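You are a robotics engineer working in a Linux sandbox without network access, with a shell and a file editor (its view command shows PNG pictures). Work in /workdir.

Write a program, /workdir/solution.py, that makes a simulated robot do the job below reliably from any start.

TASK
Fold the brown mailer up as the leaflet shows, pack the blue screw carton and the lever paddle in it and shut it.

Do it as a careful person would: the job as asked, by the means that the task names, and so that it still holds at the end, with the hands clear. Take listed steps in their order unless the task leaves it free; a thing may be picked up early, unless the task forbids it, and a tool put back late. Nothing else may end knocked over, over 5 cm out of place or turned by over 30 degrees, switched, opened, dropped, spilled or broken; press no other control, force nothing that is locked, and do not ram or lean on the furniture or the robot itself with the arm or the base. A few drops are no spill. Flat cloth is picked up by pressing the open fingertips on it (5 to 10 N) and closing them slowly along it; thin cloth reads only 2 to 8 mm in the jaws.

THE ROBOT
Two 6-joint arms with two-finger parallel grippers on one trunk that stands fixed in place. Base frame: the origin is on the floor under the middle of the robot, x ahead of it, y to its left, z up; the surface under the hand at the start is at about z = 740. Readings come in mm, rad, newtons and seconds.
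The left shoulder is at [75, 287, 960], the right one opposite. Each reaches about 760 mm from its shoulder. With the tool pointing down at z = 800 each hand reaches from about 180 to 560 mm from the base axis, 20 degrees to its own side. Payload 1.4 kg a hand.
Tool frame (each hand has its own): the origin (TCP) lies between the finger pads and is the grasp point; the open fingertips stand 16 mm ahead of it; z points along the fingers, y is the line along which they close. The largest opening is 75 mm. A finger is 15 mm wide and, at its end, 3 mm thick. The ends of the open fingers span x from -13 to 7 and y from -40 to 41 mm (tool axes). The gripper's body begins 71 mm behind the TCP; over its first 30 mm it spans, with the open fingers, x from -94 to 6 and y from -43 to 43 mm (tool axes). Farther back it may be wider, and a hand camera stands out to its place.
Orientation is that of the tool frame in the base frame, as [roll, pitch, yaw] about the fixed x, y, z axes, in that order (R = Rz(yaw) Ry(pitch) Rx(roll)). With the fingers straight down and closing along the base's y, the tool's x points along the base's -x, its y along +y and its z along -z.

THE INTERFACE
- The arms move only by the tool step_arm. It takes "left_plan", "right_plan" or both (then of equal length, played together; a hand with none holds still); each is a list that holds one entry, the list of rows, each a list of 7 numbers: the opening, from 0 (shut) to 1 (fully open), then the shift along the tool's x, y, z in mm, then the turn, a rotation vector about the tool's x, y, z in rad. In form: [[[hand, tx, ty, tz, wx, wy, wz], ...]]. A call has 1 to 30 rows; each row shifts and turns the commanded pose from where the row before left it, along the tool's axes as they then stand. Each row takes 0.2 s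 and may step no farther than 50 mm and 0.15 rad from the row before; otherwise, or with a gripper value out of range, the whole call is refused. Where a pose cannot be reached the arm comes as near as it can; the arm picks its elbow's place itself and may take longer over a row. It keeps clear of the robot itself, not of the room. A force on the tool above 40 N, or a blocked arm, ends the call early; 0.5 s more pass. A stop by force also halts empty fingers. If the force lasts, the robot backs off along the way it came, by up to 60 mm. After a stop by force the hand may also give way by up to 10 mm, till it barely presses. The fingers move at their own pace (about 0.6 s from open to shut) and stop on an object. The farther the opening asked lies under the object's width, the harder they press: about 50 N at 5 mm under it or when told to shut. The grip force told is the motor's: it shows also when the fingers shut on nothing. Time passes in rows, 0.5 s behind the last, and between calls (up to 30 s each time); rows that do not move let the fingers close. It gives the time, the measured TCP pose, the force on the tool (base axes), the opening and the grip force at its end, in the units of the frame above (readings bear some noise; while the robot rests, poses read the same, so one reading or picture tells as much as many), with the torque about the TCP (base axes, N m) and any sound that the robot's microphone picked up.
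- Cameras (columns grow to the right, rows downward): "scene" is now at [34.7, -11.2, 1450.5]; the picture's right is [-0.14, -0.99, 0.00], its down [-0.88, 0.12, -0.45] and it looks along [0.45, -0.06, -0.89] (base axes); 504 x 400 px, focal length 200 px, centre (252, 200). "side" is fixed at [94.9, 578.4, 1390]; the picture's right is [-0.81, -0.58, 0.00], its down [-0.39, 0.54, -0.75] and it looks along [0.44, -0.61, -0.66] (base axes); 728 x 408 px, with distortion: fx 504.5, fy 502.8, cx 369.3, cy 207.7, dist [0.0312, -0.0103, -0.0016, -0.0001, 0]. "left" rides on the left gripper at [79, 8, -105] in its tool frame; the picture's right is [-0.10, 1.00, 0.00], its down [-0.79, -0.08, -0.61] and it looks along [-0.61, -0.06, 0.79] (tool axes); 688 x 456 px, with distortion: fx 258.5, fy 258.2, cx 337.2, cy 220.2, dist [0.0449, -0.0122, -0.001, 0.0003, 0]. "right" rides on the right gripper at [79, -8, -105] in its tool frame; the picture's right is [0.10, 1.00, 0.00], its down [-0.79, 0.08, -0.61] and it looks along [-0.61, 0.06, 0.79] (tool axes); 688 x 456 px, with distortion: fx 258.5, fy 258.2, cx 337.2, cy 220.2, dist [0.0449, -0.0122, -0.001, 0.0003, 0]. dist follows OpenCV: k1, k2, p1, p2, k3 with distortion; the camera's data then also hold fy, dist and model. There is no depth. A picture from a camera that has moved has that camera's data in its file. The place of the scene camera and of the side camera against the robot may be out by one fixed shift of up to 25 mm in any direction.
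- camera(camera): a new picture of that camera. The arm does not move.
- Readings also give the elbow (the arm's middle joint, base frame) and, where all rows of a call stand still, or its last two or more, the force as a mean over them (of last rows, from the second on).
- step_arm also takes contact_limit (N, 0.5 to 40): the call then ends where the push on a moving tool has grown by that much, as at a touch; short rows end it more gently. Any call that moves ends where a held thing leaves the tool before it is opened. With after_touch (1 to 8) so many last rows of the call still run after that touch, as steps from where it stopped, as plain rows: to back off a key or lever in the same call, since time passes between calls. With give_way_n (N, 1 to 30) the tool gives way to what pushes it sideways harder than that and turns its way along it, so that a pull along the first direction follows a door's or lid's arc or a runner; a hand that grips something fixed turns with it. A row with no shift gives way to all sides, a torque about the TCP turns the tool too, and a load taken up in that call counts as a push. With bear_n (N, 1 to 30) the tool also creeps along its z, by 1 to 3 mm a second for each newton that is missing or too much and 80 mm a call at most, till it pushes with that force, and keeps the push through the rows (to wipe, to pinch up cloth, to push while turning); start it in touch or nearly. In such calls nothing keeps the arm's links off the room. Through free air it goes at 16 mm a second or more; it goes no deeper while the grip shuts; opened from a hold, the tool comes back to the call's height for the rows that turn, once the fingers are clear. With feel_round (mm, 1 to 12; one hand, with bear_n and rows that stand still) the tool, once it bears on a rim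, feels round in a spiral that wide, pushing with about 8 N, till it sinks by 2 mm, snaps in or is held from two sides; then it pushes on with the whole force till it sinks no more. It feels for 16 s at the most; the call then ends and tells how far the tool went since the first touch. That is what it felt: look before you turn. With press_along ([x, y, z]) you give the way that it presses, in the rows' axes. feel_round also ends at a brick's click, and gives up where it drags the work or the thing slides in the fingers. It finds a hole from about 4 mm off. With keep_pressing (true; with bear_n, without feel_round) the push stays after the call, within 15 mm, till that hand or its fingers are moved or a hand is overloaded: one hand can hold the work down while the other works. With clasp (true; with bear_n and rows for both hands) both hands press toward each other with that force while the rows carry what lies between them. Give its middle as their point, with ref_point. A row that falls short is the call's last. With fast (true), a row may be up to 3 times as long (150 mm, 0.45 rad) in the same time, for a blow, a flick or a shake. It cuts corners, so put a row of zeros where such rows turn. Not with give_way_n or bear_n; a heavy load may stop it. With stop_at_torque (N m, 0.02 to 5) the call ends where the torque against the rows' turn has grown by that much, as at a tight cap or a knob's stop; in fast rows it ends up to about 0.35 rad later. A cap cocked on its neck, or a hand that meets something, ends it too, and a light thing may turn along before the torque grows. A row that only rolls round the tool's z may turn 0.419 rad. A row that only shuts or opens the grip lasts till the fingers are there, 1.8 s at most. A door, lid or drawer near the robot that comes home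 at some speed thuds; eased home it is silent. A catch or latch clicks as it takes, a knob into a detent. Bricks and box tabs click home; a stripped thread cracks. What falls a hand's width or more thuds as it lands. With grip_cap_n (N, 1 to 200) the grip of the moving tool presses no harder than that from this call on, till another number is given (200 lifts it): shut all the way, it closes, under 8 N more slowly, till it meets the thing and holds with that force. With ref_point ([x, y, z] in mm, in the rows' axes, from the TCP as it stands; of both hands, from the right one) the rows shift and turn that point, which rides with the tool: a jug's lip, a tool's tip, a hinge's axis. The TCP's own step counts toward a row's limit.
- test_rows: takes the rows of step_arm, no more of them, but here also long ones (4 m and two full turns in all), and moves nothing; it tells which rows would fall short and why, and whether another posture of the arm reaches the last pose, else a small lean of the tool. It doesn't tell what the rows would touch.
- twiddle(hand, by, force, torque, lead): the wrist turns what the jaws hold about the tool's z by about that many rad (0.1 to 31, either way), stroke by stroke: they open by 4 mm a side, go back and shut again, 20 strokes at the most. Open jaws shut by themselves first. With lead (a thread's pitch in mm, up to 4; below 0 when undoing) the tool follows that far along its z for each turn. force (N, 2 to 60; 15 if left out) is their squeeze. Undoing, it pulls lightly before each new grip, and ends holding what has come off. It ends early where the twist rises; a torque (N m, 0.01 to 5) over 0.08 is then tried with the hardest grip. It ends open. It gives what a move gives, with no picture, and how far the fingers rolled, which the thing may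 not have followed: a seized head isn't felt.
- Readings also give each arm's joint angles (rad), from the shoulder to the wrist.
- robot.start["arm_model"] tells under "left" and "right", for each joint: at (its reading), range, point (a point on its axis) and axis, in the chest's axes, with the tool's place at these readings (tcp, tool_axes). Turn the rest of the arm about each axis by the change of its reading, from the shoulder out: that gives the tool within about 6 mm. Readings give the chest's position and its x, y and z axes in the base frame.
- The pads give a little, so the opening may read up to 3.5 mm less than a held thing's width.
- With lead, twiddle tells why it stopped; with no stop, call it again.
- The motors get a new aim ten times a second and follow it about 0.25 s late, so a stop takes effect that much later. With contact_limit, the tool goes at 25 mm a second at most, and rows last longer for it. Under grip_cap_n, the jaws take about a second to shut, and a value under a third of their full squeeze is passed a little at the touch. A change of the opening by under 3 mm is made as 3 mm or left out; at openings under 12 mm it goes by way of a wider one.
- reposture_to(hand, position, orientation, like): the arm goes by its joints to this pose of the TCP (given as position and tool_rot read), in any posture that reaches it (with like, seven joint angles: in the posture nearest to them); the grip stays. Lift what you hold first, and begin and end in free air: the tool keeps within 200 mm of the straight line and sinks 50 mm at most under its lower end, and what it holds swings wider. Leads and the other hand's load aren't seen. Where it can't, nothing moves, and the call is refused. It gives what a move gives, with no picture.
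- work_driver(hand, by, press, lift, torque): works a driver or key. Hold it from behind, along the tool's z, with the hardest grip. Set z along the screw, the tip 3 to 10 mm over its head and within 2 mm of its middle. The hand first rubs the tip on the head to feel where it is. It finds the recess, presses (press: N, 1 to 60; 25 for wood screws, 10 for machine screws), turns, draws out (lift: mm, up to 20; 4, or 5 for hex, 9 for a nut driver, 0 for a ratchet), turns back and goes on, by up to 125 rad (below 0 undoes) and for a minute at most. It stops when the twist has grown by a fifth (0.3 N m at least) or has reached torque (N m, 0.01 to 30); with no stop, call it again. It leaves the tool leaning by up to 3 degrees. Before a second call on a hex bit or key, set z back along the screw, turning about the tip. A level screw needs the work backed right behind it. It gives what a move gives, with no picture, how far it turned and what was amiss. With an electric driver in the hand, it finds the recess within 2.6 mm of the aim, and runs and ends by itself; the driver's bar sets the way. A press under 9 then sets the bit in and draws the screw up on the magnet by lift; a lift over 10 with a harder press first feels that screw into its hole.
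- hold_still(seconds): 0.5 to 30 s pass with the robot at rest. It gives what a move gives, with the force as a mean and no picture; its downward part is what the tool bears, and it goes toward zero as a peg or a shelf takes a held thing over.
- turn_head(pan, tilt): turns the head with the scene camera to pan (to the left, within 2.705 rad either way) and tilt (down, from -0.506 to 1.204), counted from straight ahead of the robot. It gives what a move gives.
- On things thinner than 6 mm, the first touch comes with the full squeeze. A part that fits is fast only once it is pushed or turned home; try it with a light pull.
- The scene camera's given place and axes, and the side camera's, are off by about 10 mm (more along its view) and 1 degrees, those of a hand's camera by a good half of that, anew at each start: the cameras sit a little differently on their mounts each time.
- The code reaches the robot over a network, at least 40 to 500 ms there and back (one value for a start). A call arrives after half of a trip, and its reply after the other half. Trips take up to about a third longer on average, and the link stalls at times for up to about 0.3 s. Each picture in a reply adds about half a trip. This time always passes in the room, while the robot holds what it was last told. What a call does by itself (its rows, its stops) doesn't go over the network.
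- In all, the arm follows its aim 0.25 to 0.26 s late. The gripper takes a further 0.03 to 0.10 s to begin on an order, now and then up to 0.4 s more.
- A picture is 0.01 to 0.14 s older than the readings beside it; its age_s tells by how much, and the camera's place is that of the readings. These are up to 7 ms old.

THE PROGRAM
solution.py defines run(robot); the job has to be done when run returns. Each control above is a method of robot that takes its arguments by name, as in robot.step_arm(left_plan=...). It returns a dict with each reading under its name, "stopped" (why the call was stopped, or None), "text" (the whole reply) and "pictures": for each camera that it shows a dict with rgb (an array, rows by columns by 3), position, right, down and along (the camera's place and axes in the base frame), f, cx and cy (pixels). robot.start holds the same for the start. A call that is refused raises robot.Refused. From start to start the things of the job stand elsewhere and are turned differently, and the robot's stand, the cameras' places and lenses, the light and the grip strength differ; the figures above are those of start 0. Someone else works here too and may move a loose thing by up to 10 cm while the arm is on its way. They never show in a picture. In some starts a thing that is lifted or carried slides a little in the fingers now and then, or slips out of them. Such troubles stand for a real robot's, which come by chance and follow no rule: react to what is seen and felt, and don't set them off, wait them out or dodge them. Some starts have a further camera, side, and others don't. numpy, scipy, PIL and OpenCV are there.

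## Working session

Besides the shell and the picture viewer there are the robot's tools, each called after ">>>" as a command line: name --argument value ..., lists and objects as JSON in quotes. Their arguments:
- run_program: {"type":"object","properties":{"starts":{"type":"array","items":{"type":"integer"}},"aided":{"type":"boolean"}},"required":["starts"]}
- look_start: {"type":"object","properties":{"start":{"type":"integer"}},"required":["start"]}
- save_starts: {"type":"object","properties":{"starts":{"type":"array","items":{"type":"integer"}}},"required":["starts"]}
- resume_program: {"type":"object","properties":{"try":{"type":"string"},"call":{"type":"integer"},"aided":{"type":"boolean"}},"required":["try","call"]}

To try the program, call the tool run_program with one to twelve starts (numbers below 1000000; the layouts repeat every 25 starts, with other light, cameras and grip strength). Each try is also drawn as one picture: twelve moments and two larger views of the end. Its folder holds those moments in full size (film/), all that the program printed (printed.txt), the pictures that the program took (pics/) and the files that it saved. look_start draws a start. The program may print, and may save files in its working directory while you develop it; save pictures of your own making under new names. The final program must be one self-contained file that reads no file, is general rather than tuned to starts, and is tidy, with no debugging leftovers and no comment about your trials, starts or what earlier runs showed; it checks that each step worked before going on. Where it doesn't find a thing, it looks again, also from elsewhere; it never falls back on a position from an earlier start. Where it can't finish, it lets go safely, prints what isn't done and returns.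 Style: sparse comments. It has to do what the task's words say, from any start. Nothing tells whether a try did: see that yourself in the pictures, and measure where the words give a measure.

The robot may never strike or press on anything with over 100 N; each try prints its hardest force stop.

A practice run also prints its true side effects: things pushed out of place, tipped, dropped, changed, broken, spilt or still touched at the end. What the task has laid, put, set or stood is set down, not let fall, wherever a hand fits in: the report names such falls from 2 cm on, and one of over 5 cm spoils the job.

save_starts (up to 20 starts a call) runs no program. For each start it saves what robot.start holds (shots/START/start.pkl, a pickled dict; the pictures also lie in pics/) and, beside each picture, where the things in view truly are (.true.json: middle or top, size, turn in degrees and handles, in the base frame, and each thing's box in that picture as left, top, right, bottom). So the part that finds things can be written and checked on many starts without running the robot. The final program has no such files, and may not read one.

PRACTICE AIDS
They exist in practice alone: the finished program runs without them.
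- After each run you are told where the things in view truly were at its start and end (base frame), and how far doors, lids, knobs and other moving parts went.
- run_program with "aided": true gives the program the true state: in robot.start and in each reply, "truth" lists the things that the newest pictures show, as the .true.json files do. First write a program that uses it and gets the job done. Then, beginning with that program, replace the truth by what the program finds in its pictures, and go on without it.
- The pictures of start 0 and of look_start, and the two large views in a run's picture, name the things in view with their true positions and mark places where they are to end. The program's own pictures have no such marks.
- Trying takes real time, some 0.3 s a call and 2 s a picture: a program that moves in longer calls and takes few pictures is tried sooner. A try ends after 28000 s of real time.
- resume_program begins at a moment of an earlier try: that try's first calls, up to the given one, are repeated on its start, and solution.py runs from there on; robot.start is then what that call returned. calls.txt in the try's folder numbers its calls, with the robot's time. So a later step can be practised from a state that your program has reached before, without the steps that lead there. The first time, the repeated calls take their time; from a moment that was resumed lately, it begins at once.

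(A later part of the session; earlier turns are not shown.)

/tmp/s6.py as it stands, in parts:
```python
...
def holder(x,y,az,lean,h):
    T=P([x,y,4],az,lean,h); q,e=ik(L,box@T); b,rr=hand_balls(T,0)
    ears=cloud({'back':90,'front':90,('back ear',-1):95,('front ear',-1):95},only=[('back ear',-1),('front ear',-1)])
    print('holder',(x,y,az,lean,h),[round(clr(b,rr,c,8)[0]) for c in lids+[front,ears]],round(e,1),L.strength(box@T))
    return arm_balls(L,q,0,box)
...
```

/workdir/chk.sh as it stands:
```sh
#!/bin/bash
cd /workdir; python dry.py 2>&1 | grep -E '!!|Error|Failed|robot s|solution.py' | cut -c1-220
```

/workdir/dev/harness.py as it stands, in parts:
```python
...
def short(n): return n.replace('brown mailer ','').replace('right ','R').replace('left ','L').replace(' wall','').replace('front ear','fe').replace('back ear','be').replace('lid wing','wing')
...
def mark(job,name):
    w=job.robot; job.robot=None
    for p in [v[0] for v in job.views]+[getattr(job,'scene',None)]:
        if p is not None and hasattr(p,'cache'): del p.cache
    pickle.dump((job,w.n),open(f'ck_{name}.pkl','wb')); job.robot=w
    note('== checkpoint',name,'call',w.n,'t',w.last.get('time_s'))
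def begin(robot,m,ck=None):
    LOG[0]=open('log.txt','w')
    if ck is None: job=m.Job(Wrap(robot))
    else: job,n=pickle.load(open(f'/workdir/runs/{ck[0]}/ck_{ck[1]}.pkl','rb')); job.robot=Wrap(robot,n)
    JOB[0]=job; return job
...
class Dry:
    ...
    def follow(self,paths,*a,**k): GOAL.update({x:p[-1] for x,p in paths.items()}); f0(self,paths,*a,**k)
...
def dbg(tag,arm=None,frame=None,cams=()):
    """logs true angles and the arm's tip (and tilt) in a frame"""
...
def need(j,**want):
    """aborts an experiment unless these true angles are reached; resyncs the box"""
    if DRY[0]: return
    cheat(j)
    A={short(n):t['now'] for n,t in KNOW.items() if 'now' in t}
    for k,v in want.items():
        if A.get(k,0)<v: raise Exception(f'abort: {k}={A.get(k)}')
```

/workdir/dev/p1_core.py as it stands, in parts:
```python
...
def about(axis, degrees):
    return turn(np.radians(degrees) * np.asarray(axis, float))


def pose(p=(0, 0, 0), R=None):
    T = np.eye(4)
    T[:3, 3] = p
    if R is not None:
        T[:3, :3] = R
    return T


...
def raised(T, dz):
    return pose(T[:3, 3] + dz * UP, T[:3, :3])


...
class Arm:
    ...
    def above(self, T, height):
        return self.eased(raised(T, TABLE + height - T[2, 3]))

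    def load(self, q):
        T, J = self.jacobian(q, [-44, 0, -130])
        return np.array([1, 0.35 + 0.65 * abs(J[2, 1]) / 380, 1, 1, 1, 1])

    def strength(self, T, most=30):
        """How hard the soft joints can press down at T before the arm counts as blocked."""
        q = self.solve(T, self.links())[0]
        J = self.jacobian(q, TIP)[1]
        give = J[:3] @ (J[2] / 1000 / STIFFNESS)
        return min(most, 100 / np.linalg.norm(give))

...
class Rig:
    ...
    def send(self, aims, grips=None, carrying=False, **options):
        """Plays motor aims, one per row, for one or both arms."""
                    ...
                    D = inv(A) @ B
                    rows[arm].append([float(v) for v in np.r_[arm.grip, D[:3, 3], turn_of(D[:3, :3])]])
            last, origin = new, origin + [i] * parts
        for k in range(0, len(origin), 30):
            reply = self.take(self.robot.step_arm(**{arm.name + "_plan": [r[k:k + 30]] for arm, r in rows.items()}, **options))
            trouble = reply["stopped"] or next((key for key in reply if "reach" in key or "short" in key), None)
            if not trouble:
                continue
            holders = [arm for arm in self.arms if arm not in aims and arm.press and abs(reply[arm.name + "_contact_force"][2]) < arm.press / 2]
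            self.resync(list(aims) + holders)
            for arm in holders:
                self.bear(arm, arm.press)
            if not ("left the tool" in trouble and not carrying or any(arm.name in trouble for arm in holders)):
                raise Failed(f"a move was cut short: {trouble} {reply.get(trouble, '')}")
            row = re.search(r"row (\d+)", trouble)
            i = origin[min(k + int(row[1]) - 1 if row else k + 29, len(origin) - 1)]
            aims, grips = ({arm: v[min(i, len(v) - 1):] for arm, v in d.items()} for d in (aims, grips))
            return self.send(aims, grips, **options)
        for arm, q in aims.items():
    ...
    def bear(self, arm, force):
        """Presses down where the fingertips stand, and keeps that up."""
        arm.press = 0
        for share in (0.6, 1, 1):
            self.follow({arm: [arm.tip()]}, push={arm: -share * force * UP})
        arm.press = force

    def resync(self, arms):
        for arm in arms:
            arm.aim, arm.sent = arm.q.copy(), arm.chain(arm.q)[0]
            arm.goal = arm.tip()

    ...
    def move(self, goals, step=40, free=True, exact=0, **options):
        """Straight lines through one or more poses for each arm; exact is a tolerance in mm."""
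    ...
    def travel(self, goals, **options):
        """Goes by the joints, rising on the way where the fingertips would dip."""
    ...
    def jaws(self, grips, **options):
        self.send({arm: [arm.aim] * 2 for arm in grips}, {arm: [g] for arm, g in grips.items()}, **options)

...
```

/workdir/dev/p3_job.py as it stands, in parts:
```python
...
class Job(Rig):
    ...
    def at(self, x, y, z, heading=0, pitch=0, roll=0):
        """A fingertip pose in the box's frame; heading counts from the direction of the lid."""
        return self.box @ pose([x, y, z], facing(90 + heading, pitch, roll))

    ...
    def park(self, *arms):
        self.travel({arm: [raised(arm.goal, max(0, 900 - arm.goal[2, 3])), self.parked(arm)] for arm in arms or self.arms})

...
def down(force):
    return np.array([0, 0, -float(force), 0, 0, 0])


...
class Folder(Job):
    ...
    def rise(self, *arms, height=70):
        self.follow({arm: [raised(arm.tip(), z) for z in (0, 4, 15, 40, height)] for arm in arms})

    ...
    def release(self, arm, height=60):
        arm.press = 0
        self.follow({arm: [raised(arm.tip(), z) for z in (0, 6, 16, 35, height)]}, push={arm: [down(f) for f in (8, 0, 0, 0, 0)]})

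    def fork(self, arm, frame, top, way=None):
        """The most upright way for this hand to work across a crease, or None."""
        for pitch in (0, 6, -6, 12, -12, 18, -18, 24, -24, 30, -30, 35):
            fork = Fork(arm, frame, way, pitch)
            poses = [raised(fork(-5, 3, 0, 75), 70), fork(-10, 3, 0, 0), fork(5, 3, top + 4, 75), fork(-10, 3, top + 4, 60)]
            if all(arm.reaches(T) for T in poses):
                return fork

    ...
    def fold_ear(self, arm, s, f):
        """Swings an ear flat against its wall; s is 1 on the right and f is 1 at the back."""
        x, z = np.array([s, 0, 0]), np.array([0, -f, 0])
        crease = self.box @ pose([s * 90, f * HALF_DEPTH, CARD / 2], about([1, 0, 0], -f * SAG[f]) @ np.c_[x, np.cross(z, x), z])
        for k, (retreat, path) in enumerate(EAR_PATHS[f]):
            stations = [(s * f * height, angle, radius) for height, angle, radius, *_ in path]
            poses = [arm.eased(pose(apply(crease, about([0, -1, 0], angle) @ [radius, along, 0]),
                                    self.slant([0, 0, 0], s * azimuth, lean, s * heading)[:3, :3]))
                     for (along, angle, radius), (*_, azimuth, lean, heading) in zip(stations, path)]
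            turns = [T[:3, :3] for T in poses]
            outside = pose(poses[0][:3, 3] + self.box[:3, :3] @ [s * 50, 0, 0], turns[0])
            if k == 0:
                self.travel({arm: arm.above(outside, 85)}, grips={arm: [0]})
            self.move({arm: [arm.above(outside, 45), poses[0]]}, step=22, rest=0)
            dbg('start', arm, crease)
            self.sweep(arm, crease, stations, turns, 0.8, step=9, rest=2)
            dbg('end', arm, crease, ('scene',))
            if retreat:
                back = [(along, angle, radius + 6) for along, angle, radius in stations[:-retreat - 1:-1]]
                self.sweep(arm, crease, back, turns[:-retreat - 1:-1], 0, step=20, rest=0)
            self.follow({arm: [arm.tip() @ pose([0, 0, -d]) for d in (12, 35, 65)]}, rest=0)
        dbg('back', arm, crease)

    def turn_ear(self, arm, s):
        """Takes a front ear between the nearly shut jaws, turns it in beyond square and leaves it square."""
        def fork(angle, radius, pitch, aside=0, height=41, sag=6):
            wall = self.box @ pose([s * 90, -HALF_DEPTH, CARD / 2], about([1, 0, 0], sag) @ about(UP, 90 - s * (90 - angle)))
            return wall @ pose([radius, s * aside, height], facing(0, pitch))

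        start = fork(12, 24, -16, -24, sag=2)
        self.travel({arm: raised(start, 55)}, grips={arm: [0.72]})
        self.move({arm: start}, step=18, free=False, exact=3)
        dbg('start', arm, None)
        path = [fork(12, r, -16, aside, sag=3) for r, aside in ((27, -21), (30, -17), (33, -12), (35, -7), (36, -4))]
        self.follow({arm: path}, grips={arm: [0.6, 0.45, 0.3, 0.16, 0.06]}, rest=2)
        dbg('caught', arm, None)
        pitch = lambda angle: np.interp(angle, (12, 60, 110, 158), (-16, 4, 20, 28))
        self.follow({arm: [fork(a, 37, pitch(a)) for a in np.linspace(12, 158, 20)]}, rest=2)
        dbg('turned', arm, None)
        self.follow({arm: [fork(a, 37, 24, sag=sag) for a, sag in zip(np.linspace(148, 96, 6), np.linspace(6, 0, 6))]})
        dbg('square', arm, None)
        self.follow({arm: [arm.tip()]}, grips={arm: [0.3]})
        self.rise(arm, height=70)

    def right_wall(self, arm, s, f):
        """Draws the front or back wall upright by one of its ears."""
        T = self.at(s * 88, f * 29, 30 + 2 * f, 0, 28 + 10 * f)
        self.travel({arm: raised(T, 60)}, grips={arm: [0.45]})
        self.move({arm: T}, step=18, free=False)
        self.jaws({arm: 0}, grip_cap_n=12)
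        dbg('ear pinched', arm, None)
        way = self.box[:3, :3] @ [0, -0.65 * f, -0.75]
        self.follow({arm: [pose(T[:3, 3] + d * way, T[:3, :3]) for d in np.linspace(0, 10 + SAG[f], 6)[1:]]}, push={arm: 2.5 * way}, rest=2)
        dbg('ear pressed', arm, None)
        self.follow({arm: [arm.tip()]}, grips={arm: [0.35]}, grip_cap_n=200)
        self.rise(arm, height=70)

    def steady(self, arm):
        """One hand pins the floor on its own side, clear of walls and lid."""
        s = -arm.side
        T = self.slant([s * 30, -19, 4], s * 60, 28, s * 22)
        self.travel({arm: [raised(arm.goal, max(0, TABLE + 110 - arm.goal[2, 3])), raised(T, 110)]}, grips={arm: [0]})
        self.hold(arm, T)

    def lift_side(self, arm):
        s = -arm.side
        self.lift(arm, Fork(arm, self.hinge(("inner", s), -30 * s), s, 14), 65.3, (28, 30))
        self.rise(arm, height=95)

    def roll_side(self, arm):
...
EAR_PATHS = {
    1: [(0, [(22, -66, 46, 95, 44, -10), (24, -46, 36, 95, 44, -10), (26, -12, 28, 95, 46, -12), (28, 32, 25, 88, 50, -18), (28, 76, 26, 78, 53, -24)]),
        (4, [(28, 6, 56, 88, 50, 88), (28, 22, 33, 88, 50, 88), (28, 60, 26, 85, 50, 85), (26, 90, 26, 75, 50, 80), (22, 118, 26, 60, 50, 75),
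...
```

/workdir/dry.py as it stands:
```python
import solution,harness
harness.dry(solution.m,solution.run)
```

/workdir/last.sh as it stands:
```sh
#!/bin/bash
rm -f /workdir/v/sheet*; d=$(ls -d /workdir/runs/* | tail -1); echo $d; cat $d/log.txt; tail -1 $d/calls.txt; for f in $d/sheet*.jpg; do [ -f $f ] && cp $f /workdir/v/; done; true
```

```bash
cd /workdir; ./last.sh | cut -c1-190
```

```text
/workdir/runs/054_start8
hold 19.8
#170 held | box [402.0, 0.0, 741.0] -89.0 0 | back=83 front=89 Lbe=-34 Lfe=-36 lid=-28 Rbe=-34 Rfe=-32
     tip [ 32.2 -29.2  -0.6] goal [ 33.2 -28.9  -0.7] rot err [0.1 0.1 0.1] F [ -0.2   0.9 -22.5] open 0.0 grip 37.8
#172 start | box [402.0, 0.0, 741.0] -89.0 0 | back=83 front=89 Lbe=-34 lid=-28 Rbe=-34 Rfe=-32
     tip [ 15.2 -20.5 -36.8] goal [ 18.7 -22.  -42. ] rot err [0.7 0.4 0.2] F [ -0.7   3.  -16.8] open 0.0 grip 39.5
#174 end | box [402.0, 0.0, 741.0] -89.0 0 | back=85 front=89 Lbe=86 Lfe=-36 Rbe=-34 Rfe=-32
     tip [  3.9 -23.6  28.9] goal [  6.3 -28.   25.2] rot err [1.4 0.3 0.2] F [-3.  -5.1 15.9] open 0.0 grip 39.4
#176 start | box [402.0, 0.0, 741.0] -89.0 0 | back=85 front=89 Lbe=44 Lfe=-36 Rbe=-34 Rfe=-32
     tip [ 54.8 -26.6   9.5] goal [ 55.7 -28.    5.9] rot err [ 0.6  0.6 -0.2] F [-3.3  7.3  0.1] open 0.0 grip 39.8
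#178 end | box [402.0, 0.0, 741.0] -89.0 0 | back=79 front=89 Lbe=172 Lfe=-36 lid=-28 Rbe=-32 Rfe=-32
     tip [-33.8 -20.5   8.5] goal [-26.9 -15.   10.9] rot err [-0.7  1.1  1.1] F [ -8.5   3.4 -11.3] open 0.0 grip 39.1
#180 back | box [402.0, 0.0, 741.0] -89.0 0 | back=79 front=89 Lbe=94 Lfe=-36 Rbe=-32 Rfe=-32
     tip [ 48.3 -72.7  37. ] goal [ 48.1 -69.1  44.7] rot err [-1.3 -0.7  0.2] F [ 4.8 -3.8 14.2] open 0.0 grip 39.7
#182 start | box [402.0, 0.0, 741.0] -89.0 0 | back=79 front=89 Lbe=93 Lfe=-36 lid=-28 Rbe=-32 Rfe=-32
     tip [-118.3  -78.8   40.7] goal [-118.5  -76.4   41.8] rot err [-0.4  0.2  0.1] F [ 1.   0.3 -6.9] open 53.5 grip 0.2
#183 caught | box [400.0, 0.0, 741.0] -88.0 0 | back=80 front=86 Lbe=93 Lfe=10 lid=-28 Rbe=-32 Rfe=-32
     tip [-128.8  -56.4   39.1] goal [-126.   -55.1   42.6] rot err [ 0.1  1.5 -0.6] F [-0.6 12.8 -2.1] open 5.2 grip 0.1
#184 turned | box [402.0, 1.0, 741.0] -90.0 0 | back=80 front=80 Lbe=93 Lfe=149 lid=-27 Rbe=-32 Rfe=-32
     tip [-60.3 -43.6  43.1] goal [-55.7 -47.   43.7] rot err [-0.   0.7  1.3] F [ -9.2 -10.5   3.5] open 5.3 grip 4.7
  [ 185 STOPPED stopped in row 4 (left hand): the held thing left the tool; the comman forces before [5.1, -5.3, -0.2] [-0.9, 0.2, 23.5] after [0.1, -0.4, -0.2] [-0.8, -0.4, 5.9] ]
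#189 square | box [402.0, 1.0, 741.0] -90.0 0 | back=80 front=81 Lbe=93 Lfe=98 Rbe=-32 Rfe=-32
     tip [-85.9 -19.3  41.4] goal [-86.1 -19.7  42.5] rot err [ 0.1  0.4 -1.2] F [ 8.1 10.5 -1.3] open 4.5 grip 0.1
#192 truth | box [402.0, 1.0, 741.0] -90.0 0 | back=80 front=81 Lbe=93 Lfe=79 lid=-27 Rbe=-32 Rfe=-32
     believed box was off by [1. 0.] 1.0
== checkpoint left call 192 t 339.8
hold 19.3
#201 held | box [402.0, 1.0, 741.0] -90.0 0 | back=80 front=81 Lbe=93 Lfe=79 lid=-27 Rbe=-32 Rfe=-32
     tip [-34.3 -22.9   2.1] goal [-33.9 -22.5   2.5] rot err [-0.  0.  0.] F [  0.1   0.9 -21.5] open 0.0 grip 37.2
#203 start | box [402.0, 1.0, 741.0] -90.0 0 | back=83 front=81 Lbe=93 Lfe=79 lid=-28 Rbe=-61
     tip [ 22.7  15.6 -34.2] goal [ 18.7  22.  -42. ] rot err [-1.5  0.1  0.5] F [ -2.6  -1.9 -15.3] open 0.0 grip 37.7
#205 end | box [402.0, 1.0, 741.0] -90.0 0 | back=83 front=81 Lbe=93 Lfe=79 Rbe=-34 Rfe=-32
     tip [ 4.6 22.6 32.6] goal [ 6.3 28.  25.2] rot err [-1.9  0.5  0. ] F [-3.1  6.  13.7] open 0.0 grip 38.7
#207 start | box [402.0, 1.0, 741.0] -90.0 0 | back=83 front=81 Lbe=93 Lfe=79 Rbe=-34 Rfe=-32
     tip [56.4 22.   8.6] goal [55.7 28.   5.9] rot err [-0.9  0.3  1. ] F [-3.2 -5.2  5.3] open 0.0 grip 38.0
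#209 end | box [402.0, 1.0, 741.0] -90.0 0 | back=80 front=81 Lbe=93 Lfe=79 lid=-28 Rbe=-34 Rfe=-32
     tip [-32.7  25.4   5.4] goal [-26.9  15.   10.9] rot err [ 1.5  0.4 -1.7] F [ -9.2  -2.1 -11.1] open 0.0 grip 38.4
#211 back | box [402.0, 1.0, 741.0] -90.0 0 | back=80 front=81 Lbe=93 Lfe=79 Rbe=-34 Rfe=-32
     tip [50.8 66.5 46.6] goal [50.1 64.  51.7] rot err [ 0.7 -0.4 -0. ] F [ 3.8  3.6 15.4] open 0.0 grip 38.5
#214 start | box [402.0, 1.0, 741.0] -90.0 0 | back=80 front=81 Lbe=93 Lfe=79 lid=-28 Rbe=-34 Rfe=-32
     tip [117.1 -76.5  41.8] goal [118.5 -76.4  41.8] rot err [0.1 0.2 0.4] F [2.2 0.7 8.3] open 53.5 grip 0.1
#215 caught | box [400.0, 1.0, 741.0] -91.0 0 | back=80 front=86 Lbe=93 Lfe=79 lid=-28 Rbe=-34 Rfe=9
     tip [127.4 -57.5  41.8] goal [126.  -55.1  42.6] rot err [-0.6 -1.   0.5] F [ 0.6  8.9 -1.6] open 4.8 grip 0.2
#216 turned | box [400.0, 1.0, 741.0] -91.0 0 | back=80 front=79 Lbe=93 Lfe=79 lid=-28 Rbe=-34 Rfe=153
     tip [ 51.3 -48.5  41.6] goal [ 55.7 -47.   43.7] rot err [-0.3  0.5 -0.8] F [13.2 -7.8  8.6] open 5.2 grip 6.9
  [ 217 STOPPED stopped in row 4 (right hand): the held thing left the tool; the comma forces before [-2.6, 0.0, 20.9] [5.7, 8.5, -0.8] after [-0.7, 1.1, 3.7] [-0.5, 0.7, 0.0] ]
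#221 square | box [400.0, 1.0, 741.0] -91.0 0 | back=80 front=85 Lbe=93 Lfe=79 Rbe=-34 Rfe=98
     tip [ 82.4 -17.8  44.6] goal [ 86.1 -19.7  42.5] rot err [0.5 0.2 0.6] F [-6.1  8.8 -0.8] open 4.0 grip 0.1
#224 truth | box [400.0, 1.0, 741.0] -91.0 0 | back=80 front=85 Lbe=93 Lfe=79 lid=-28 Rbe=-34 Rfe=82
     believed box was off by [-0.  2.] 1.0
Traceback (most recent call last):
  File "/workdir/dev/harness.py", line 70, in run
    try: f(robot)
         ~^^^^^^^
  File "solution.py", line 11, in run
    j.fold_ear(R,1,1); j.turn_ear(R,1); need(j,Rfe=65,Rbe=65); dbg('held',L,None)
                                        ~~~~^^^^^^^^^^^^^^^^^
  File "/workdir/dev/harness.py", line 120, in need
    if A.get(k,0)<v: raise Exception(f'abort: {k}={A.get(k)}')
                     ^^^^^^^^^^^^^^^^^^^^^^^^^^^^^^^^^^^^^^^^^
Exception: abort: Rbe=-33.9

== checkpoint end call 224 t 411.6
real s 294.1 {'step_arm': array([ 56., 286., 140.]), 'camera': array([6., 7., 0.])}
224 412.0 s camera
```

```bash
cd /workdir
python - <<'E'
s=open('dev/p1_core.py').read()
s=s.replace('''            holders = [arm for arm in self.arms if arm not in aims and arm.press and abs(reply[arm.name + "_contact_force"][2]) < arm.press / 2]
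            self.resync(list(aims) + holders)
''','''            holders = [arm for arm in self.arms if arm.press and arm not in aims]
            self.resync(self.arms)
''')
open('dev/p1_core.py','w').write(s)
s=open('dev/p3_job.py').read()
s=s.replace("[(22, -66, 46, 95, 44, -10), (24, -46, 36,","[(22, -66, 64, 95, 44, -10), (24, -46, 36,")
s=s.replace("self.move({arm: [arm.above(outside, 45), poses[0]]}, step=22, rest=0)","self.move({arm: [arm.above(outside, 40), poses[0]]}, step=22)")
open('dev/p3_job.py','w').write(s)
E
cat > solution.py <<'E'
import sys; sys.path.insert(0,'/workdir/dev')
from harness import *
m=load(); globals().update({k:v for k,v in m.__dict__.items() if k[0]!='_'})
@guard
def run(robot):
    j=begin(robot,m,('054_start8','left')); L,R=j.left,j.right
    j.release(R,110); j.park(R); j.steady(L); dbg('held',L,None)
    j.fold_ear(R,1,1); j.turn_ear(R,1); need(j,Rfe=65,Rbe=65)
    mark(j,'ears')
    j.lift_side(R); need(j)
    mark(j,'lifted')
    for f in (-1,1): j.right_wall(R,1,f); dbg('righted',R,None)
    need(j); mark(j,'righted')
    j.roll_side(R); dbg('done',R,None,('scene','right'))
E
./chk.sh
```

```text
 robot s 122.4
```

>>> resume_program --try "054_start8" --call 192 --aided true

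```text
start 8: the program ran to its end; ended at 503 s after 82 calls; force stops 0; side effects: spares is still touched; picture: runs/055_start8/film.png
truly, at the start (base frame, mm): brown mailer middle [426.0, -13.0, 741.0], turned -79.0 degrees; blue screw carton middle [332.0, 430.0, 750.0], turned -137.0 degrees; brown mailer inside top [430.0, -12.0, 743.0], turned -79.0 degrees; lever paddle middle [528.0, -310.0, 748.0], turned -148.0 degrees; brown mailer left inner wall middle [388.0, 180.0, 741.0], turned to 0.0 degrees (shut 90.0, open 0.0); brown mailer right front ear middle [361.0, -143.0, 741.0], turned to -0.0 degrees (shut 90.0, open 0.0); brown mailer left wall top middle [395.0, 146.0, 741.0], turned to 0.0 degrees (shut 90.0, open 0.0); brown mailer left outer wall middle [402.0, 111.0, 741.0], turned to -0.0 degrees (shut 90.0, open 0.0); brown mailer front wall middle [339.0, -30.0, 741.0], turned to 0.0 degrees (shut 90.0, open 0.0); brown mailer left front ear middle [318.0, 83.0, 741.0], turned to -0.0 degrees (shut 90.0, open 0.0); brown mailer right outer wall middle [450.0, -137.0, 741.0], turned to -0.0 degrees (shut 90.0, open 0.0); brown mailer right wall top middle [456.0, -172.0, 741.0], turned to 0.0 degrees (shut 90.0, open 0.0); brown mailer left back ear middle [490.0, 116.0, 741.0], turned to 0.0 degrees (shut 90.0, open 0.0); brown mailer right inner wall middle [463.0, -207.0, 741.0], turned to 0.0 degrees (shut 90.0, open 0.0); brown mailer right back ear middle [534.0, -109.0, 741.0], turned to 0.0 degrees (shut 90.0, open 0.0); brown mailer back wall middle [513.0, 4.0, 741.0], turned to -0.0 degrees (shut 90.0, open 0.0)
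truly, at the end (base frame, mm): brown mailer middle [401.0, 1.0, 741.0], turned -91.0 degrees; blue screw carton middle [332.0, 430.0, 750.0], turned -137.0 degrees; brown mailer inside top [405.0, 1.0, 743.0], turned -91.0 degrees; lever paddle middle [528.0, -310.0, 748.0], turned -148.0 degrees; brown mailer front wall middle [342.0, 2.0, 774.0], turned to 86.3 degrees (shut 90.0, open 0.0); brown mailer left front ear middle [368.0, 96.0, 774.0], turned to 79.3 degrees (shut 90.0, open 0.0); brown mailer right inner wall middle [400.0, -110.0, 818.0], turned to 69.0 degrees (shut 90.0, open 0.0); brown mailer left back ear middle [441.0, 89.0, 777.0], turned to 93.3 degrees (shut 90.0, open 0.0); brown mailer right lid wing middle [506.0, -106.0, 847.0], turned to 0.1 degrees (shut 90.0, open 0.0); brown mailer back wall middle [465.0, 0.0, 773.0], turned to 77.1 degrees (shut 90.0, open 0.0); brown mailer left outer wall middle [402.0, 127.0, 742.0], turned to 0.2 degrees (shut 90.0, open 0.0); brown mailer right wall top middle [399.0, -134.0, 795.0], turned to 22.1 degrees (shut 90.0, open 0.0); brown mailer lid middle [507.0, 0.0, 847.0], turned to -27.3 degrees (shut 90.0, open 0.0); brown mailer right outer wall middle [399.0, -113.0, 767.0], turned to 50.9 degrees (shut 90.0, open 0.0); brown mailer right front ear middle [366.0, -91.0, 774.0], turned to 83.7 degrees (shut 90.0, open 0.0); brown mailer left wall top middle [403.0, 163.0, 742.0], turned to 0.3 degrees (shut 90.0, open 0.0)
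truly, parts that move: brown mailer left inner wall turns from 90 (shut) to 0 (open) degrees: 0 at the start, 0 to 0.1 on the way, 0.1 at the end; brown mailer right front ear turns from 90 (shut) to 0 (open) degrees: -0 at the start, -32.5 to 152.8 on the way, 83.7 at the end; brown mailer left wall top turns from 90 (shut) to 0 (open) degrees: 0 at the start, 0 to 0.3 on the way, 0.3 at the end; brown mailer left outer wall turns from 90 (shut) to 0 (open) degrees: -0 at the start, -0 to 0.6 on the way, 0.2 at the end; brown mailer front wall turns from 90 (shut) to 0 (open) degrees: 0 at the start, 0 to 92.4 on the way, 86.3 at the end; brown mailer left front ear turns from 90 (shut) to 0 (open) degrees: -0 at the start, -36.2 to 148.9 on the way, 79.3 at the end; brown mailer right outer wall turns from 90 (shut) to 0 (open) degrees: -0 at the start, -0.1 to 90.4 on the way, 50.9 at the end; brown mailer right wall top turns from 90 (shut) to 0 (open) degrees: 0 at the start, -0.8 to 47.6 on the way, 22.1 at the end
```

```bash
cd /workdir; ./last.sh | cut -c1-230
```

```text
/workdir/runs/055_start8
hold 19.3
#201 held | box [402.0, 1.0, 741.0] -90.0 0 | back=80 front=81 Lbe=93 Lfe=79 lid=-27 Rbe=-32 Rfe=-32
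     tip [-33.3 -22.3   2.5] goal [-32.6 -21.8   3. ] rot err [-0.1  0.1  0. ] F [ -0.    1.1 -21.5] open 0.0 grip 37.1
#203 start | box [402.0, 1.0, 741.0] -90.0 0 | back=80 front=81 Lbe=93 Lfe=79 Rbe=-32 Rfe=-32
     tip [ 26.5  15.4 -51.6] goal [ 26.   22.  -58.5] rot err [-1.1  0.1  0.2] F [ -0.9   0.3 -28.7] open 0.0 grip 38.5
#205 end | box [402.0, 1.0, 741.0] -90.0 0 | back=80 front=81 Lbe=93 Lfe=79 Rbe=79 Rfe=-32
     tip [ 8.6 20.3 31.1] goal [ 6.3 28.  25.2] rot err [-1.9 -0.1  0.2] F [-4.7  7.4 13.4] open 0.0 grip 38.1
#207 start | box [402.0, 1.0, 741.0] -90.0 0 | back=80 front=81 Lbe=93 Lfe=79 Rbe=40 Rfe=-32
     tip [56.8 20.   8.8] goal [55.7 28.   5.9] rot err [-1.1 -0.2  0.9] F [-1.8 -3.6  1.2] open 0.0 grip 38.6
#209 end | box [402.0, 1.0, 741.0] -90.0 0 | back=67 front=81 Lbe=93 Lfe=79 lid=-27 Rbe=165 Rfe=-32
     tip [-27.5  19.3   8.1] goal [-26.9  15.   10.9] rot err [ 0.6 -0.2 -0.5] F [ -9.8  -2.6 -12.4] open 0.0 grip 38.7
#211 back | box [402.0, 1.0, 741.0] -90.0 0 | back=67 front=81 Lbe=93 Lfe=79 Rbe=88 Rfe=-32
     tip [53.3 70.4 41.5] goal [51.2 68.  46.5] rot err [ 0.7 -0.3  0.1] F [ 2.7  3.1 16.3] open 0.0 grip 38.7
#214 start | box [402.0, 1.0, 741.0] -90.0 0 | back=67 front=81 Lbe=93 Lfe=79 Rbe=88 Rfe=-32
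     tip [117.6 -74.3  41.4] goal [118.5 -76.4  41.8] rot err [0.1 0.  0.1] F [ 2.7 -3.2  9.6] open 53.5 grip 0.1
#215 caught | box [400.0, 1.0, 741.0] -91.0 0 | back=67 front=86 Lbe=93 Lfe=79 Rbe=88 Rfe=12
     tip [127.4 -55.1  40. ] goal [126.  -55.1  42.6] rot err [-0.1 -0.9  0.5] F [0.3 8.3 0.3] open 4.3 grip 0.2
#216 turned | box [400.0, 1.0, 741.0] -91.0 0 | back=67 front=78 Lbe=93 Lfe=79 Rbe=88 Rfe=153
     tip [ 51.6 -49.4  41.4] goal [ 55.7 -47.   43.7] rot err [-0.4  0.6 -0.5] F [12.  -7.1  9.5] open 5.4 grip 6.4
  [ 217 STOPPED stopped in row 4 (right hand): the held thing left the tool; the comma forces before [-0.5, 1.1, 21.6] [6.5, 7.6, 0.0] after [-0.5, 1.2, 3.9] [-0.6, 0.2, 0.6] ]
#221 square | box [400.0, 1.0, 741.0] -91.0 0 | back=67 front=85 Lbe=93 Lfe=79 Rbe=88 Rfe=98
     tip [ 83.  -17.2  44.4] goal [ 86.1 -19.7  42.5] rot err [0.6 0.6 0.2] F [-9.1 10.9 -0.7] open 4.3 grip 0.7
#224 truth | box [400.0, 1.0, 741.0] -91.0 0 | back=67 front=85 Lbe=93 Lfe=79 Rbe=88 Rfe=81
     believed box was off by [-0.  2.] 1.0
== checkpoint ears call 224 t 412.3
lift 14 28
#233 stroke | box [400.0, 1.0, 742.0] -91.0 0 | back=67 front=85 Lbe=93 Lfe=79 Rbe=88 Rfe=81 Rinner=31
     tip [26.2  6.6 21.6] goal [29.8  0.  18.7] rot err [ 0.6  0.8 -1.1] F [ -7.6   1.8 -29.9] open 65.0 grip 9.0
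#236 stroke | box [400.0, 1.0, 742.0] -91.0 0 | back=67 front=85 Lbe=93 Lfe=79 Rbe=88 Rfe=81 Rinner=43
     tip [26.4  6.4 22. ] goal [28.  0. 19.] rot err [ 1.   0.7 -0.8] F [-13.8   7.1 -30.5] open 62.1 grip 10.5
#239 truth | box [400.0, 1.0, 741.0] -91.0 0 | back=67 front=85 Lbe=93 Lfe=79 Rbe=88 Rfe=81 Rinner=14
     believed box was off by [0. 0.] -0.0
== checkpoint lifted call 239 t 439.7
#242 ear pinched | box [400.0, 1.0, 741.0] -91.0 0 | back=67 front=85 Lbe=93 Lfe=79 Rbe=88 Rfe=90 Rinner=14
     tip [ 88.8 -28.7  28. ] goal [ 88. -29.  28.] rot err [ 0.3 -0.1 -0.1] F [-2.5  1.1 -5.3] open 2.6 grip 13.6
#243 ear pressed | box [401.0, 1.0, 741.0] -91.0 0 | back=67 front=92 Lbe=93 Lfe=79 Rbe=88 Rfe=91 Rinner=14
     tip [ 89.7 -22.7  22.5] goal [ 88.  -19.3  16.8] rot err [-0.3 -0.6  0.8] F [-9.3 16.2 -9.1] open 2.6 grip 13.9
#245 righted | box [401.0, 1.0, 741.0] -91.0 0 | back=67 front=91 Lbe=93 Lfe=79 Rbe=88 Rfe=82 Rinner=14
     tip [ 81.8 -10.4  93.2] goal [ 87.2 -16.4  87.9] rot err [1.3 1.  0.1] F [ 2.  -0.7  6.6] open 26.6 grip 0.1
#248 ear pinched | box [401.0, 1.0, 741.0] -91.0 0 | back=67 front=91 Lbe=93 Lfe=79 Rbe=91 Rfe=81 Rinner=14
     tip [88.9 31.4 32.1] goal [88. 29. 32.] rot err [ 0.2  0.1 -0.6] F [ 0.8 -3.4 -5.2] open 2.5 grip 21.6
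#249 ear pressed | box [401.0, 1.0, 741.0] -91.0 0 | back=74 front=91 Lbe=93 Lfe=79 Rbe=92 Rfe=81 Rinner=14
     tip [86.6 25.4 26. ] goal [88.  13.4 14. ] rot err [ 2.6  0.3 -0.7] F [ -0.2  -3.6 -12.7] open 2.5 grip 21.0
#251 righted | box [401.0, 1.0, 741.0] -91.0 0 | back=74 front=91 Lbe=93 Lfe=79 lid=-27 Rbe=88 Rfe=81
     tip [90.7 29.1 92.8] goal [93.  20.8 87.5] rot err [ 1.3  1.1 -0.4] F [ 0.2 -2.6  8.6] open 26.5 grip 0.0
#252 truth | box [401.0, 1.0, 741.0] -91.0 0 | back=74 front=91 Lbe=93 Lfe=79 lid=-27 Rbe=88 Rfe=81
     believed box was off by [ 0. -1.] -0.0
== checkpoint righted call 252 t 465.3
#256 over | box [401.0, 1.0, 741.0] -91.0 0 | back=74 front=86 Lbe=93 Lfe=79 lid=-27 Rfe=90 Rinner=66 Router=90 Rwall top=18
     tip [-19.1  31.4  68.6] goal [-12.8  30.   65.6] rot err [0.3 1.9 0.1] F [-8.6  7.8 -3.7] open 50.0 grip 0.7
  [ 257 STOPPED stopped in row 7 (right hand): the held thing left the tool; the comma forces before [0.2, -0.7, 21.8] [-5.4, -5.5, 4.1] after [0.6, 0.7, 3.7] [1.4, 2.5, 0.5] ]
#262 in | box [401.0, 1.0, 741.0] -91.0 0 | back=75 front=86 Lbe=93 Lfe=79 lid=-27 Rfe=90 Rinner=118 Router=90 Rwall top=27
     tip [-14.6  33.7  36.8] goal [-9.  30.  27.2] rot err [ 1.6  0.1 -0.1] F [ -6.5   9.4 -10.9] open 31.1 grip 7.2
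== checkpoint in1 call 262 t 485.9
#263 pressed | box [401.0, 1.0, 741.0] -91.0 0 | back=75 front=86 Lbe=93 Lfe=79 lid=-27 Rfe=90 Rinner=116 Router=90 Rwall top=35
     tip [-14.9  29.5  24.1] goal [-8.5 30.  12. ] rot err [1.4 0.6 0.6] F [-13.6  17.5 -31. ] open 28.3 grip 14.7
#265 shut | box [401.0, 1.0, 741.0] -91.0 0 | back=76 front=86 Lbe=93 Lfe=79 lid=-27 Rfe=90 Rinner=117 Router=90 Rwall top=43
     tip [-12.8  29.9  20.6] goal [-3.5 32.  11. ] rot err [1.3 1.7 1.2] F [ -3.8  13.2 -29.6] open 22.9 grip 25.2
#266 shut | box [401.0, 1.0, 741.0] -91.0 0 | back=76 front=86 Lbe=93 Lfe=79 lid=-27 Rfe=90 Rinner=118 Router=90 Rwall top=48
     tip [-11.5  30.8  20.4] goal [-3.5 32.  11. ] rot err [1.4 1.6 1.1] F [ -4.4  12.7 -29.1] open 18.1 grip 23.3
[]
  [ 268 STOPPED stopped in row 6 (right hand): the held thing left the tool; the comma forces before [-0.3, -0.2, 24.4] [6.9, 5.5, -9.1] after [0.3, 1.5, 4.8] [1.3, 1.7, -0.1] ]
#274 done | box [401.0, 1.0, 741.0] -91.0 0 | back=77 front=86 Lbe=93 Lfe=79 lid=-27 Rfe=84 Rinner=69 Router=51 Rwall top=22
     tip [ 74.8  42.5 127.6] goal [ 77.7  33.5 117.9] rot err [ 2.   1.6 -0.4] F [-1.4 -0.7  9. ] open 29.8 grip 0.0
== checkpoint end call 274 t 501.8
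real s 323.5 {'step_arm': array([ 72., 310., 162.]), 'camera': array([10., 12.,  0.])}
274 502.6 s camera
```

```bash
cd /workdir
python - <<'E'
s=open('dev/p3_job.py').read()
s=s.replace('''    def steady(self, arm):''','''    def clamp_ears(self, arm):
        """Grips both ears of this hand's side and slides down them: that draws the walls upright and pins the box."""
        s = -arm.side
        path = [self.at(s * 90.5, y, z, 0, pitch) for y, z, pitch in ((17, 33, 18), (13, 27, 19), (9, 20, 21), (5, 14, 23), (2, 9, 24), (0, 5, 24))]
        self.travel({arm: raised(path[0], 60)}, grips={arm: [0.5]})
        self.move({arm: path[0]}, step=18, free=False)
        self.jaws({arm: 0}, grip_cap_n=12)
        dbg('pinched', arm, None)
        self.follow({arm: path[1:]}, push={arm: [self.box[:3, :3] @ [0, -1.5, -f] for f in (2, 4, 7, 10, 12)]}, rest=2)
        dbg('slid', arm, None)
        self.bear(arm, arm.strength(arm.tip(), 22))
        dbg('clamped', arm, None, ('scene', arm.name))

    def steady(self, arm):''')
s=s.replace("[fork(a, 37, pitch(a)) for a in np.linspace(12, 158, 20)]","[fork(a, 36 + a / 27, pitch(a)) for a in np.linspace(12, 163, 21)]")
s=s.replace("(-16, 4, 20, 28))","(-16, 4, 18, 24))")
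s=s.replace("[fork(a, 37, 24, sag=sag) for a, sag","[fork(a, 40, 22, sag=sag) for a, sag")
open('dev/p3_job.py','w').write(s)
E
cat > solution.py <<'E'
import sys; sys.path.insert(0,'/workdir/dev')
from harness import *
m=load(); globals().update({k:v for k,v in m.__dict__.items() if k[0]!='_'})
@guard
def run(robot):
    j=begin(robot,m,('055_start8','lifted')); L,R=j.left,j.right
    j.release(L,110); j.clamp_ears(L)
    need(j,back=84,front=84); mark(j,'righted')
    j.roll_side(R); dbg('done',R,None,('scene','right'))
E
./chk.sh
```

```text
 robot s 33.800000000000004
```

>>> resume_program --try "055_start8" --call 239 --aided true

```text
start 8: the program ran to its end; ended at 459 s after 11 calls; force stops 0; side effects: spares left back ear is still touched; spares left front ear is still touched; picture: runs/056_start8/film.png
truly, at the start (base frame, mm): brown mailer middle [426.0, -13.0, 741.0], turned -79.0 degrees; blue screw carton middle [332.0, 430.0, 750.0], turned -137.0 degrees; brown mailer inside top [430.0, -12.0, 743.0], turned -79.0 degrees; lever paddle middle [528.0, -310.0, 748.0], turned -148.0 degrees; brown mailer left inner wall middle [388.0, 180.0, 741.0], turned to 0.0 degrees (shut 90.0, open 0.0); brown mailer right front ear middle [361.0, -143.0, 741.0], turned to -0.0 degrees (shut 90.0, open 0.0); brown mailer left wall top middle [395.0, 146.0, 741.0], turned to 0.0 degrees (shut 90.0, open 0.0); brown mailer left outer wall middle [402.0, 111.0, 741.0], turned to -0.0 degrees (shut 90.0, open 0.0); brown mailer front wall middle [339.0, -30.0, 741.0], turned to 0.0 degrees (shut 90.0, open 0.0); brown mailer left front ear middle [318.0, 83.0, 741.0], turned to -0.0 degrees (shut 90.0, open 0.0); brown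 mailer right outer wall middle [450.0, -137.0, 741.0], turned to -0.0 degrees (shut 90.0, open 0.0); brown mailer right wall top middle [456.0, -172.0, 741.0], turned to 0.0 degrees (shut 90.0, open 0.0); brown mailer left back ear middle [490.0, 116.0, 741.0], turned to 0.0 degrees (shut 90.0, open 0.0); brown mailer right inner wall middle [463.0, -207.0, 741.0], turned to 0.0 degrees (shut 90.0, open 0.0); brown mailer right back ear middle [534.0, -109.0, 741.0], turned to 0.0 degrees (shut 90.0, open 0.0); brown mailer back wall middle [513.0, 4.0, 741.0], turned to -0.0 degrees (shut 90.0, open 0.0)
truly, at the end (base frame, mm): brown mailer middle [400.0, 2.0, 742.0], turned -87.0 degrees; blue screw carton middle [332.0, 430.0, 750.0], turned -137.0 degrees; brown mailer inside top [404.0, 2.0, 743.0], turned -87.0 degrees; lever paddle middle [528.0, -310.0, 748.0], turned -148.0 degrees; brown mailer left back ear middle [433.0, 96.0, 777.0], turned to 85.4 degrees (shut 90.0, open 0.0); brown mailer left front ear middle [364.0, 97.0, 772.0], turned to 75.0 degrees (shut 90.0, open 0.0); brown mailer left outer wall middle [394.0, 128.0, 741.0], turned to 0.0 degrees (shut 90.0, open 0.0); brown mailer left wall top middle [392.0, 164.0, 742.0], turned to 0.3 degrees (shut 90.0, open 0.0); brown mailer back wall middle [463.0, 5.0, 774.0], turned to 78.8 degrees (shut 90.0, open 0.0); brown mailer left inner wall middle [390.0, 199.0, 742.0], turned to 0.1 degrees (shut 90.0, open 0.0); brown mailer front wall middle [345.0, -1.0, 774.0], turned to 92.5 degrees (shut 90.0, open 0.0); brown mailer right inner wall middle [410.0, -194.0, 749.0], turned to 13.7 degrees (shut 90.0, open 0.0); brown mailer left lid wing middle [497.0, 113.0, 849.0], turned to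 1.2 degrees (shut 90.0, open 0.0); brown mailer right wall top middle [409.0, -160.0, 742.0], turned to -0.8 degrees (shut 90.0, open 0.0); brown mailer right front ear middle [375.0, -93.0, 772.0], turned to 81.3 degrees (shut 90.0, open 0.0); brown mailer right outer wall middle [407.0, -124.0, 742.0], turned to -0.0 degrees (shut 90.0, open 0.0)
truly, parts that move: brown mailer left inner wall turns from 90 (shut) to 0 (open) degrees: 0 at the start, 0 to 0.1 on the way, 0.1 at the end; brown mailer right front ear turns from 90 (shut) to 0 (open) degrees: -0 at the start, -32.5 to 152.8 on the way, 81.3 at the end; brown mailer left wall top turns from 90 (shut) to 0 (open) degrees: 0 at the start, 0 to 0.3 on the way, 0.3 at the end; brown mailer left outer wall turns from 90 (shut) to 0 (open) degrees: -0 at the start, -0 to 0.3 on the way, 0 at the end; brown mailer front wall turns from 90 (shut) to 0 (open) degrees: 0 at the start, 0 to 92.5 on the way, 92.5 at the end; brown mailer left front ear turns from 90 (shut) to 0 (open) degrees: -0 at the start, -0 to 79.4 on the way, 75 at the end; brown mailer right outer wall turns from 90 (shut) to 0 (open) degrees: -0 at the start, -0.1 to 0.1 on the way, -0 at the end; brown mailer right wall top turns from 90 (shut) to 0 (open) degrees: 0 at the start, -0.8 to 0.5 on the way, -0.8 at the end
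```

```bash
cd /workdir; ./last.sh | cut -c1-230
```

```text
/workdir/runs/056_start8
#243 pinched | box [401.0, 1.0, 742.0] -90.0 0 | back=67 front=85 Lbe=90 Lfe=79 Rfe=81 Rinner=14
     tip [-90.1  14.8  29.1] goal [-90.5  17.   33. ] rot err [-0.4  0.   0.3] F [-0.3 -1.2 -3.5] open 2.6 grip 13.7
#244 slid | box [400.0, 2.0, 741.0] -87.0 0 | back=78 front=92 Lbe=86 Lfe=75 Rfe=81 Rinner=14
     tip [-95.8   7.7  11.5] goal [-90.5  -0.    5. ] rot err [1.2 0.7 0.2] F [  2.8  -4.6 -20.8] open 2.9 grip 10.5
#249 clamped | box [400.0, 2.0, 742.0] -87.0 0 | back=79 front=92 Lbe=85 Lfe=75 Rfe=81 Rinner=14
     tip [-98.6   5.4   9.7] goal [-97.7   4.8   9.8] rot err [ 0.  -0.   0.2] F [  0.9  -0.1 -23.6] open 2.9 grip 10.2
#250 truth | box [400.0, 2.0, 742.0] -87.0 0 | back=79 front=92 Lbe=85 Lfe=75 Rfe=81 Rinner=14
     believed box was off by [ 1. -0.] -4.0
Traceback (most recent call last):
  File "/workdir/dev/harness.py", line 70, in run
    try: f(robot)
         ~^^^^^^^
  File "solution.py", line 8, in run
    need(j,back=84,front=84); mark(j,'righted')
    ~~~~^^^^^^^^^^^^^^^^^^^^
  File "/workdir/dev/harness.py", line 120, in need
    if A.get(k,0)<v: raise Exception(f'abort: {k}={A.get(k)}')
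                     ^^^^^^^^^^^^^^^^^^^^^^^^^^^^^^^^^^^^^^^^^
Exception: abort: back=78.7

== checkpoint end call 250 t 456.8
real s 34.4 {'step_arm': array([ 8., 30., 17.]), 'camera': array([3., 5., 0.])}
250 458.2 s camera
```

```bash
cd /workdir
python - <<'E'
s=open('dev/p3_job.py').read()
a=s.index("    def right_wall("); b=s.index("    def steady(")
s=s[:a]+'''    def right_wall(self, arm, f, sag):
        """Takes the front or back wall by the ear on this hand's side and turns it upright."""
        s = -arm.side
        hinge = self.box @ pose([0, f * HALF_DEPTH, CARD / 2])
        grip = inv(hinge) @ self.at(s * 90, f * 27, 33, 0, 24 + 6 * f)
        path = [hinge @ pose(R=about([1, 0, 0], -f * a)) @ grip for a in np.linspace(sag, -6, 3 + int(sag / 5))]
        self.travel({arm: raised(path[0], 55)}, grips={arm: [0.45]})
        self.move({arm: path[0]}, step=18, free=False)
        self.jaws({arm: 0}, grip_cap_n=14)
        dbg('ear pinched', arm, None)
        self.follow({arm: path[1:]}, push={arm: self.box[:3, :3] @ [0, -1.5 * f, -3]}, rest=2)
        dbg('righted', arm, None)

    def let_go(self, arm, opening=0.35, height=70):
        arm.press = 0
        self.follow({arm: [arm.tip()]}, grips={arm: [opening]}, grip_cap_n=200)
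        self.rise(arm, height=height)

'''+s[b:]
open('dev/p3_job.py','w').write(s)
h=open('dev/harness.py').read()
h+='''
def true(name,default=0):
    return next((t['now'] for n,t in KNOW.items() if short(n)==name),default)
'''
open('dev/harness.py','w').write(h)
E
cat > solution.py <<'E'
import sys; sys.path.insert(0,'/workdir/dev')
from harness import *
m=load(); globals().update({k:v for k,v in m.__dict__.items() if k[0]!='_'})
@guard
def run(robot):
    j=begin(robot,m,('055_start8','lifted')); L,R=j.left,j.right
    j.release(L,110); j.right_wall(L,1,23); j.jaws({L:0},grip_cap_n=30); j.bear(L,16); dbg('clamped',L,None)
    need(j,back=84); j.right_wall(R,-1,90-true('front',85)); j.let_go(R)
    need(j,back=84,front=84); mark(j,'righted')
    j.roll_side(R); dbg('done',R,None,('scene','right'))
E
./chk.sh
```

```text
 robot s 44.800000000000004
```

>>> resume_program --try "055_start8" --call 239 --aided true

```text
start 8: the program ran to its end; ended at 498 s after 31 calls; force stops 0; side effects: spares left back ear is still touched; picture: runs/057_start8/film.png
truly, at the start (base frame, mm): brown mailer middle [426.0, -13.0, 741.0], turned -79.0 degrees; blue screw carton middle [332.0, 430.0, 750.0], turned -137.0 degrees; brown mailer inside top [430.0, -12.0, 743.0], turned -79.0 degrees; lever paddle middle [528.0, -310.0, 748.0], turned -148.0 degrees; brown mailer left inner wall middle [388.0, 180.0, 741.0], turned to 0.0 degrees (shut 90.0, open 0.0); brown mailer right front ear middle [361.0, -143.0, 741.0], turned to -0.0 degrees (shut 90.0, open 0.0); brown mailer left wall top middle [395.0, 146.0, 741.0], turned to 0.0 degrees (shut 90.0, open 0.0); brown mailer left outer wall middle [402.0, 111.0, 741.0], turned to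 -0.0 degrees (shut 90.0, open 0.0); brown mailer front wall middle [339.0, -30.0, 741.0], turned to 0.0 degrees (shut 90.0, open 0.0); brown mailer left front ear middle [318.0, 83.0, 741.0], turned to -0.0 degrees (shut 90.0, open 0.0); brown mailer right outer wall middle [450.0, -137.0, 741.0], turned to -0.0 degrees (shut 90.0, open 0.0); brown mailer right wall top middle [456.0, -172.0, 741.0], turned to 0.0 degrees (shut 90.0, open 0.0); brown mailer left back ear middle [490.0, 116.0, 741.0], turned to 0.0 degrees (shut 90.0, open 0.0); brown mailer right inner wall middle [463.0, -207.0, 741.0], turned to 0.0 degrees (shut 90.0, open 0.0); brown mailer right back ear middle [534.0, -109.0, 741.0], turned to 0.0 degrees (shut 90.0, open 0.0); brown mailer back wall middle [513.0, 4.0, 741.0], turned to -0.0 degrees (shut 90.0, open 0.0)
truly, at the end (base frame, mm): brown mailer middle [392.0, 0.0, 741.0], turned -85.0 degrees; blue screw carton middle [332.0, 430.0, 750.0], turned -137.0 degrees; brown mailer inside top [396.0, 0.0, 743.0], turned -85.0 degrees; lever paddle middle [528.0, -310.0, 748.0], turned -148.0 degrees; brown mailer left back ear middle [415.0, 94.0, 772.0], turned to 84.1 degrees (shut 90.0, open 0.0); brown mailer left outer wall middle [382.0, 125.0, 741.0], turned to -0.0 degrees (shut 90.0, open 0.0); brown mailer left front ear middle [351.0, 91.0, 774.0], turned to 79.2 degrees (shut 90.0, open 0.0); brown mailer right lid wing middle [478.0, -99.0, 856.0], turned to 0.1 degrees (shut 90.0, open 0.0); brown mailer right inner wall middle [402.0, -106.0, 813.0], turned to 75.0 degrees (shut 90.0, open 0.0); brown mailer left wall top middle [379.0, 161.0, 742.0], turned to 0.3 degrees (shut 90.0, open 0.0); brown mailer right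 wall top middle [404.0, -134.0, 796.0], turned to 28.0 degrees (shut 90.0, open 0.0); brown mailer right back ear middle [430.0, -88.0, 772.0], turned to 89.0 degrees (shut 90.0, open 0.0); brown mailer left lid wing middle [459.0, 112.0, 857.0], turned to 1.2 degrees (shut 90.0, open 0.0); brown mailer back wall middle [447.0, 4.0, 774.0], turned to 92.4 degrees (shut 90.0, open 0.0); brown mailer lid middle [469.0, 6.0, 856.0], turned to -27.3 degrees (shut 90.0, open 0.0); brown mailer right outer wall middle [402.0, -114.0, 767.0], turned to 51.4 degrees (shut 90.0, open 0.0)
truly, parts that move: brown mailer left inner wall turns from 90 (shut) to 0 (open) degrees: 0 at the start, 0 to 0.1 on the way, 0.1 at the end; brown mailer right front ear turns from 90 (shut) to 0 (open) degrees: -0 at the start, -0 to 90.2 on the way, 89.4 at the end; brown mailer left wall top turns from 90 (shut) to 0 (open) degrees: 0 at the start, 0 to 0.3 on the way, 0.3 at the end; brown mailer left outer wall turns from 90 (shut) to 0 (open) degrees: -0 at the start, -0 to 0.3 on the way, -0 at the end; brown mailer front wall turns from 90 (shut) to 0 (open) degrees: 0 at the start, 0 to 92.4 on the way, 92.4 at the end; brown mailer left front ear turns from 90 (shut) to 0 (open) degrees: -0 at the start, -0 to 79.3 on the way, 79.2 at the end; brown mailer right outer wall turns from 90 (shut) to 0 (open) degrees: -0 at the start, -0 to 90.5 on the way, 51.4 at the end; brown mailer right wall top turns from 90 (shut) to 0 (open) degrees: 0 at the start, -0.8 to 57.6 on the way, 28 at the end
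```

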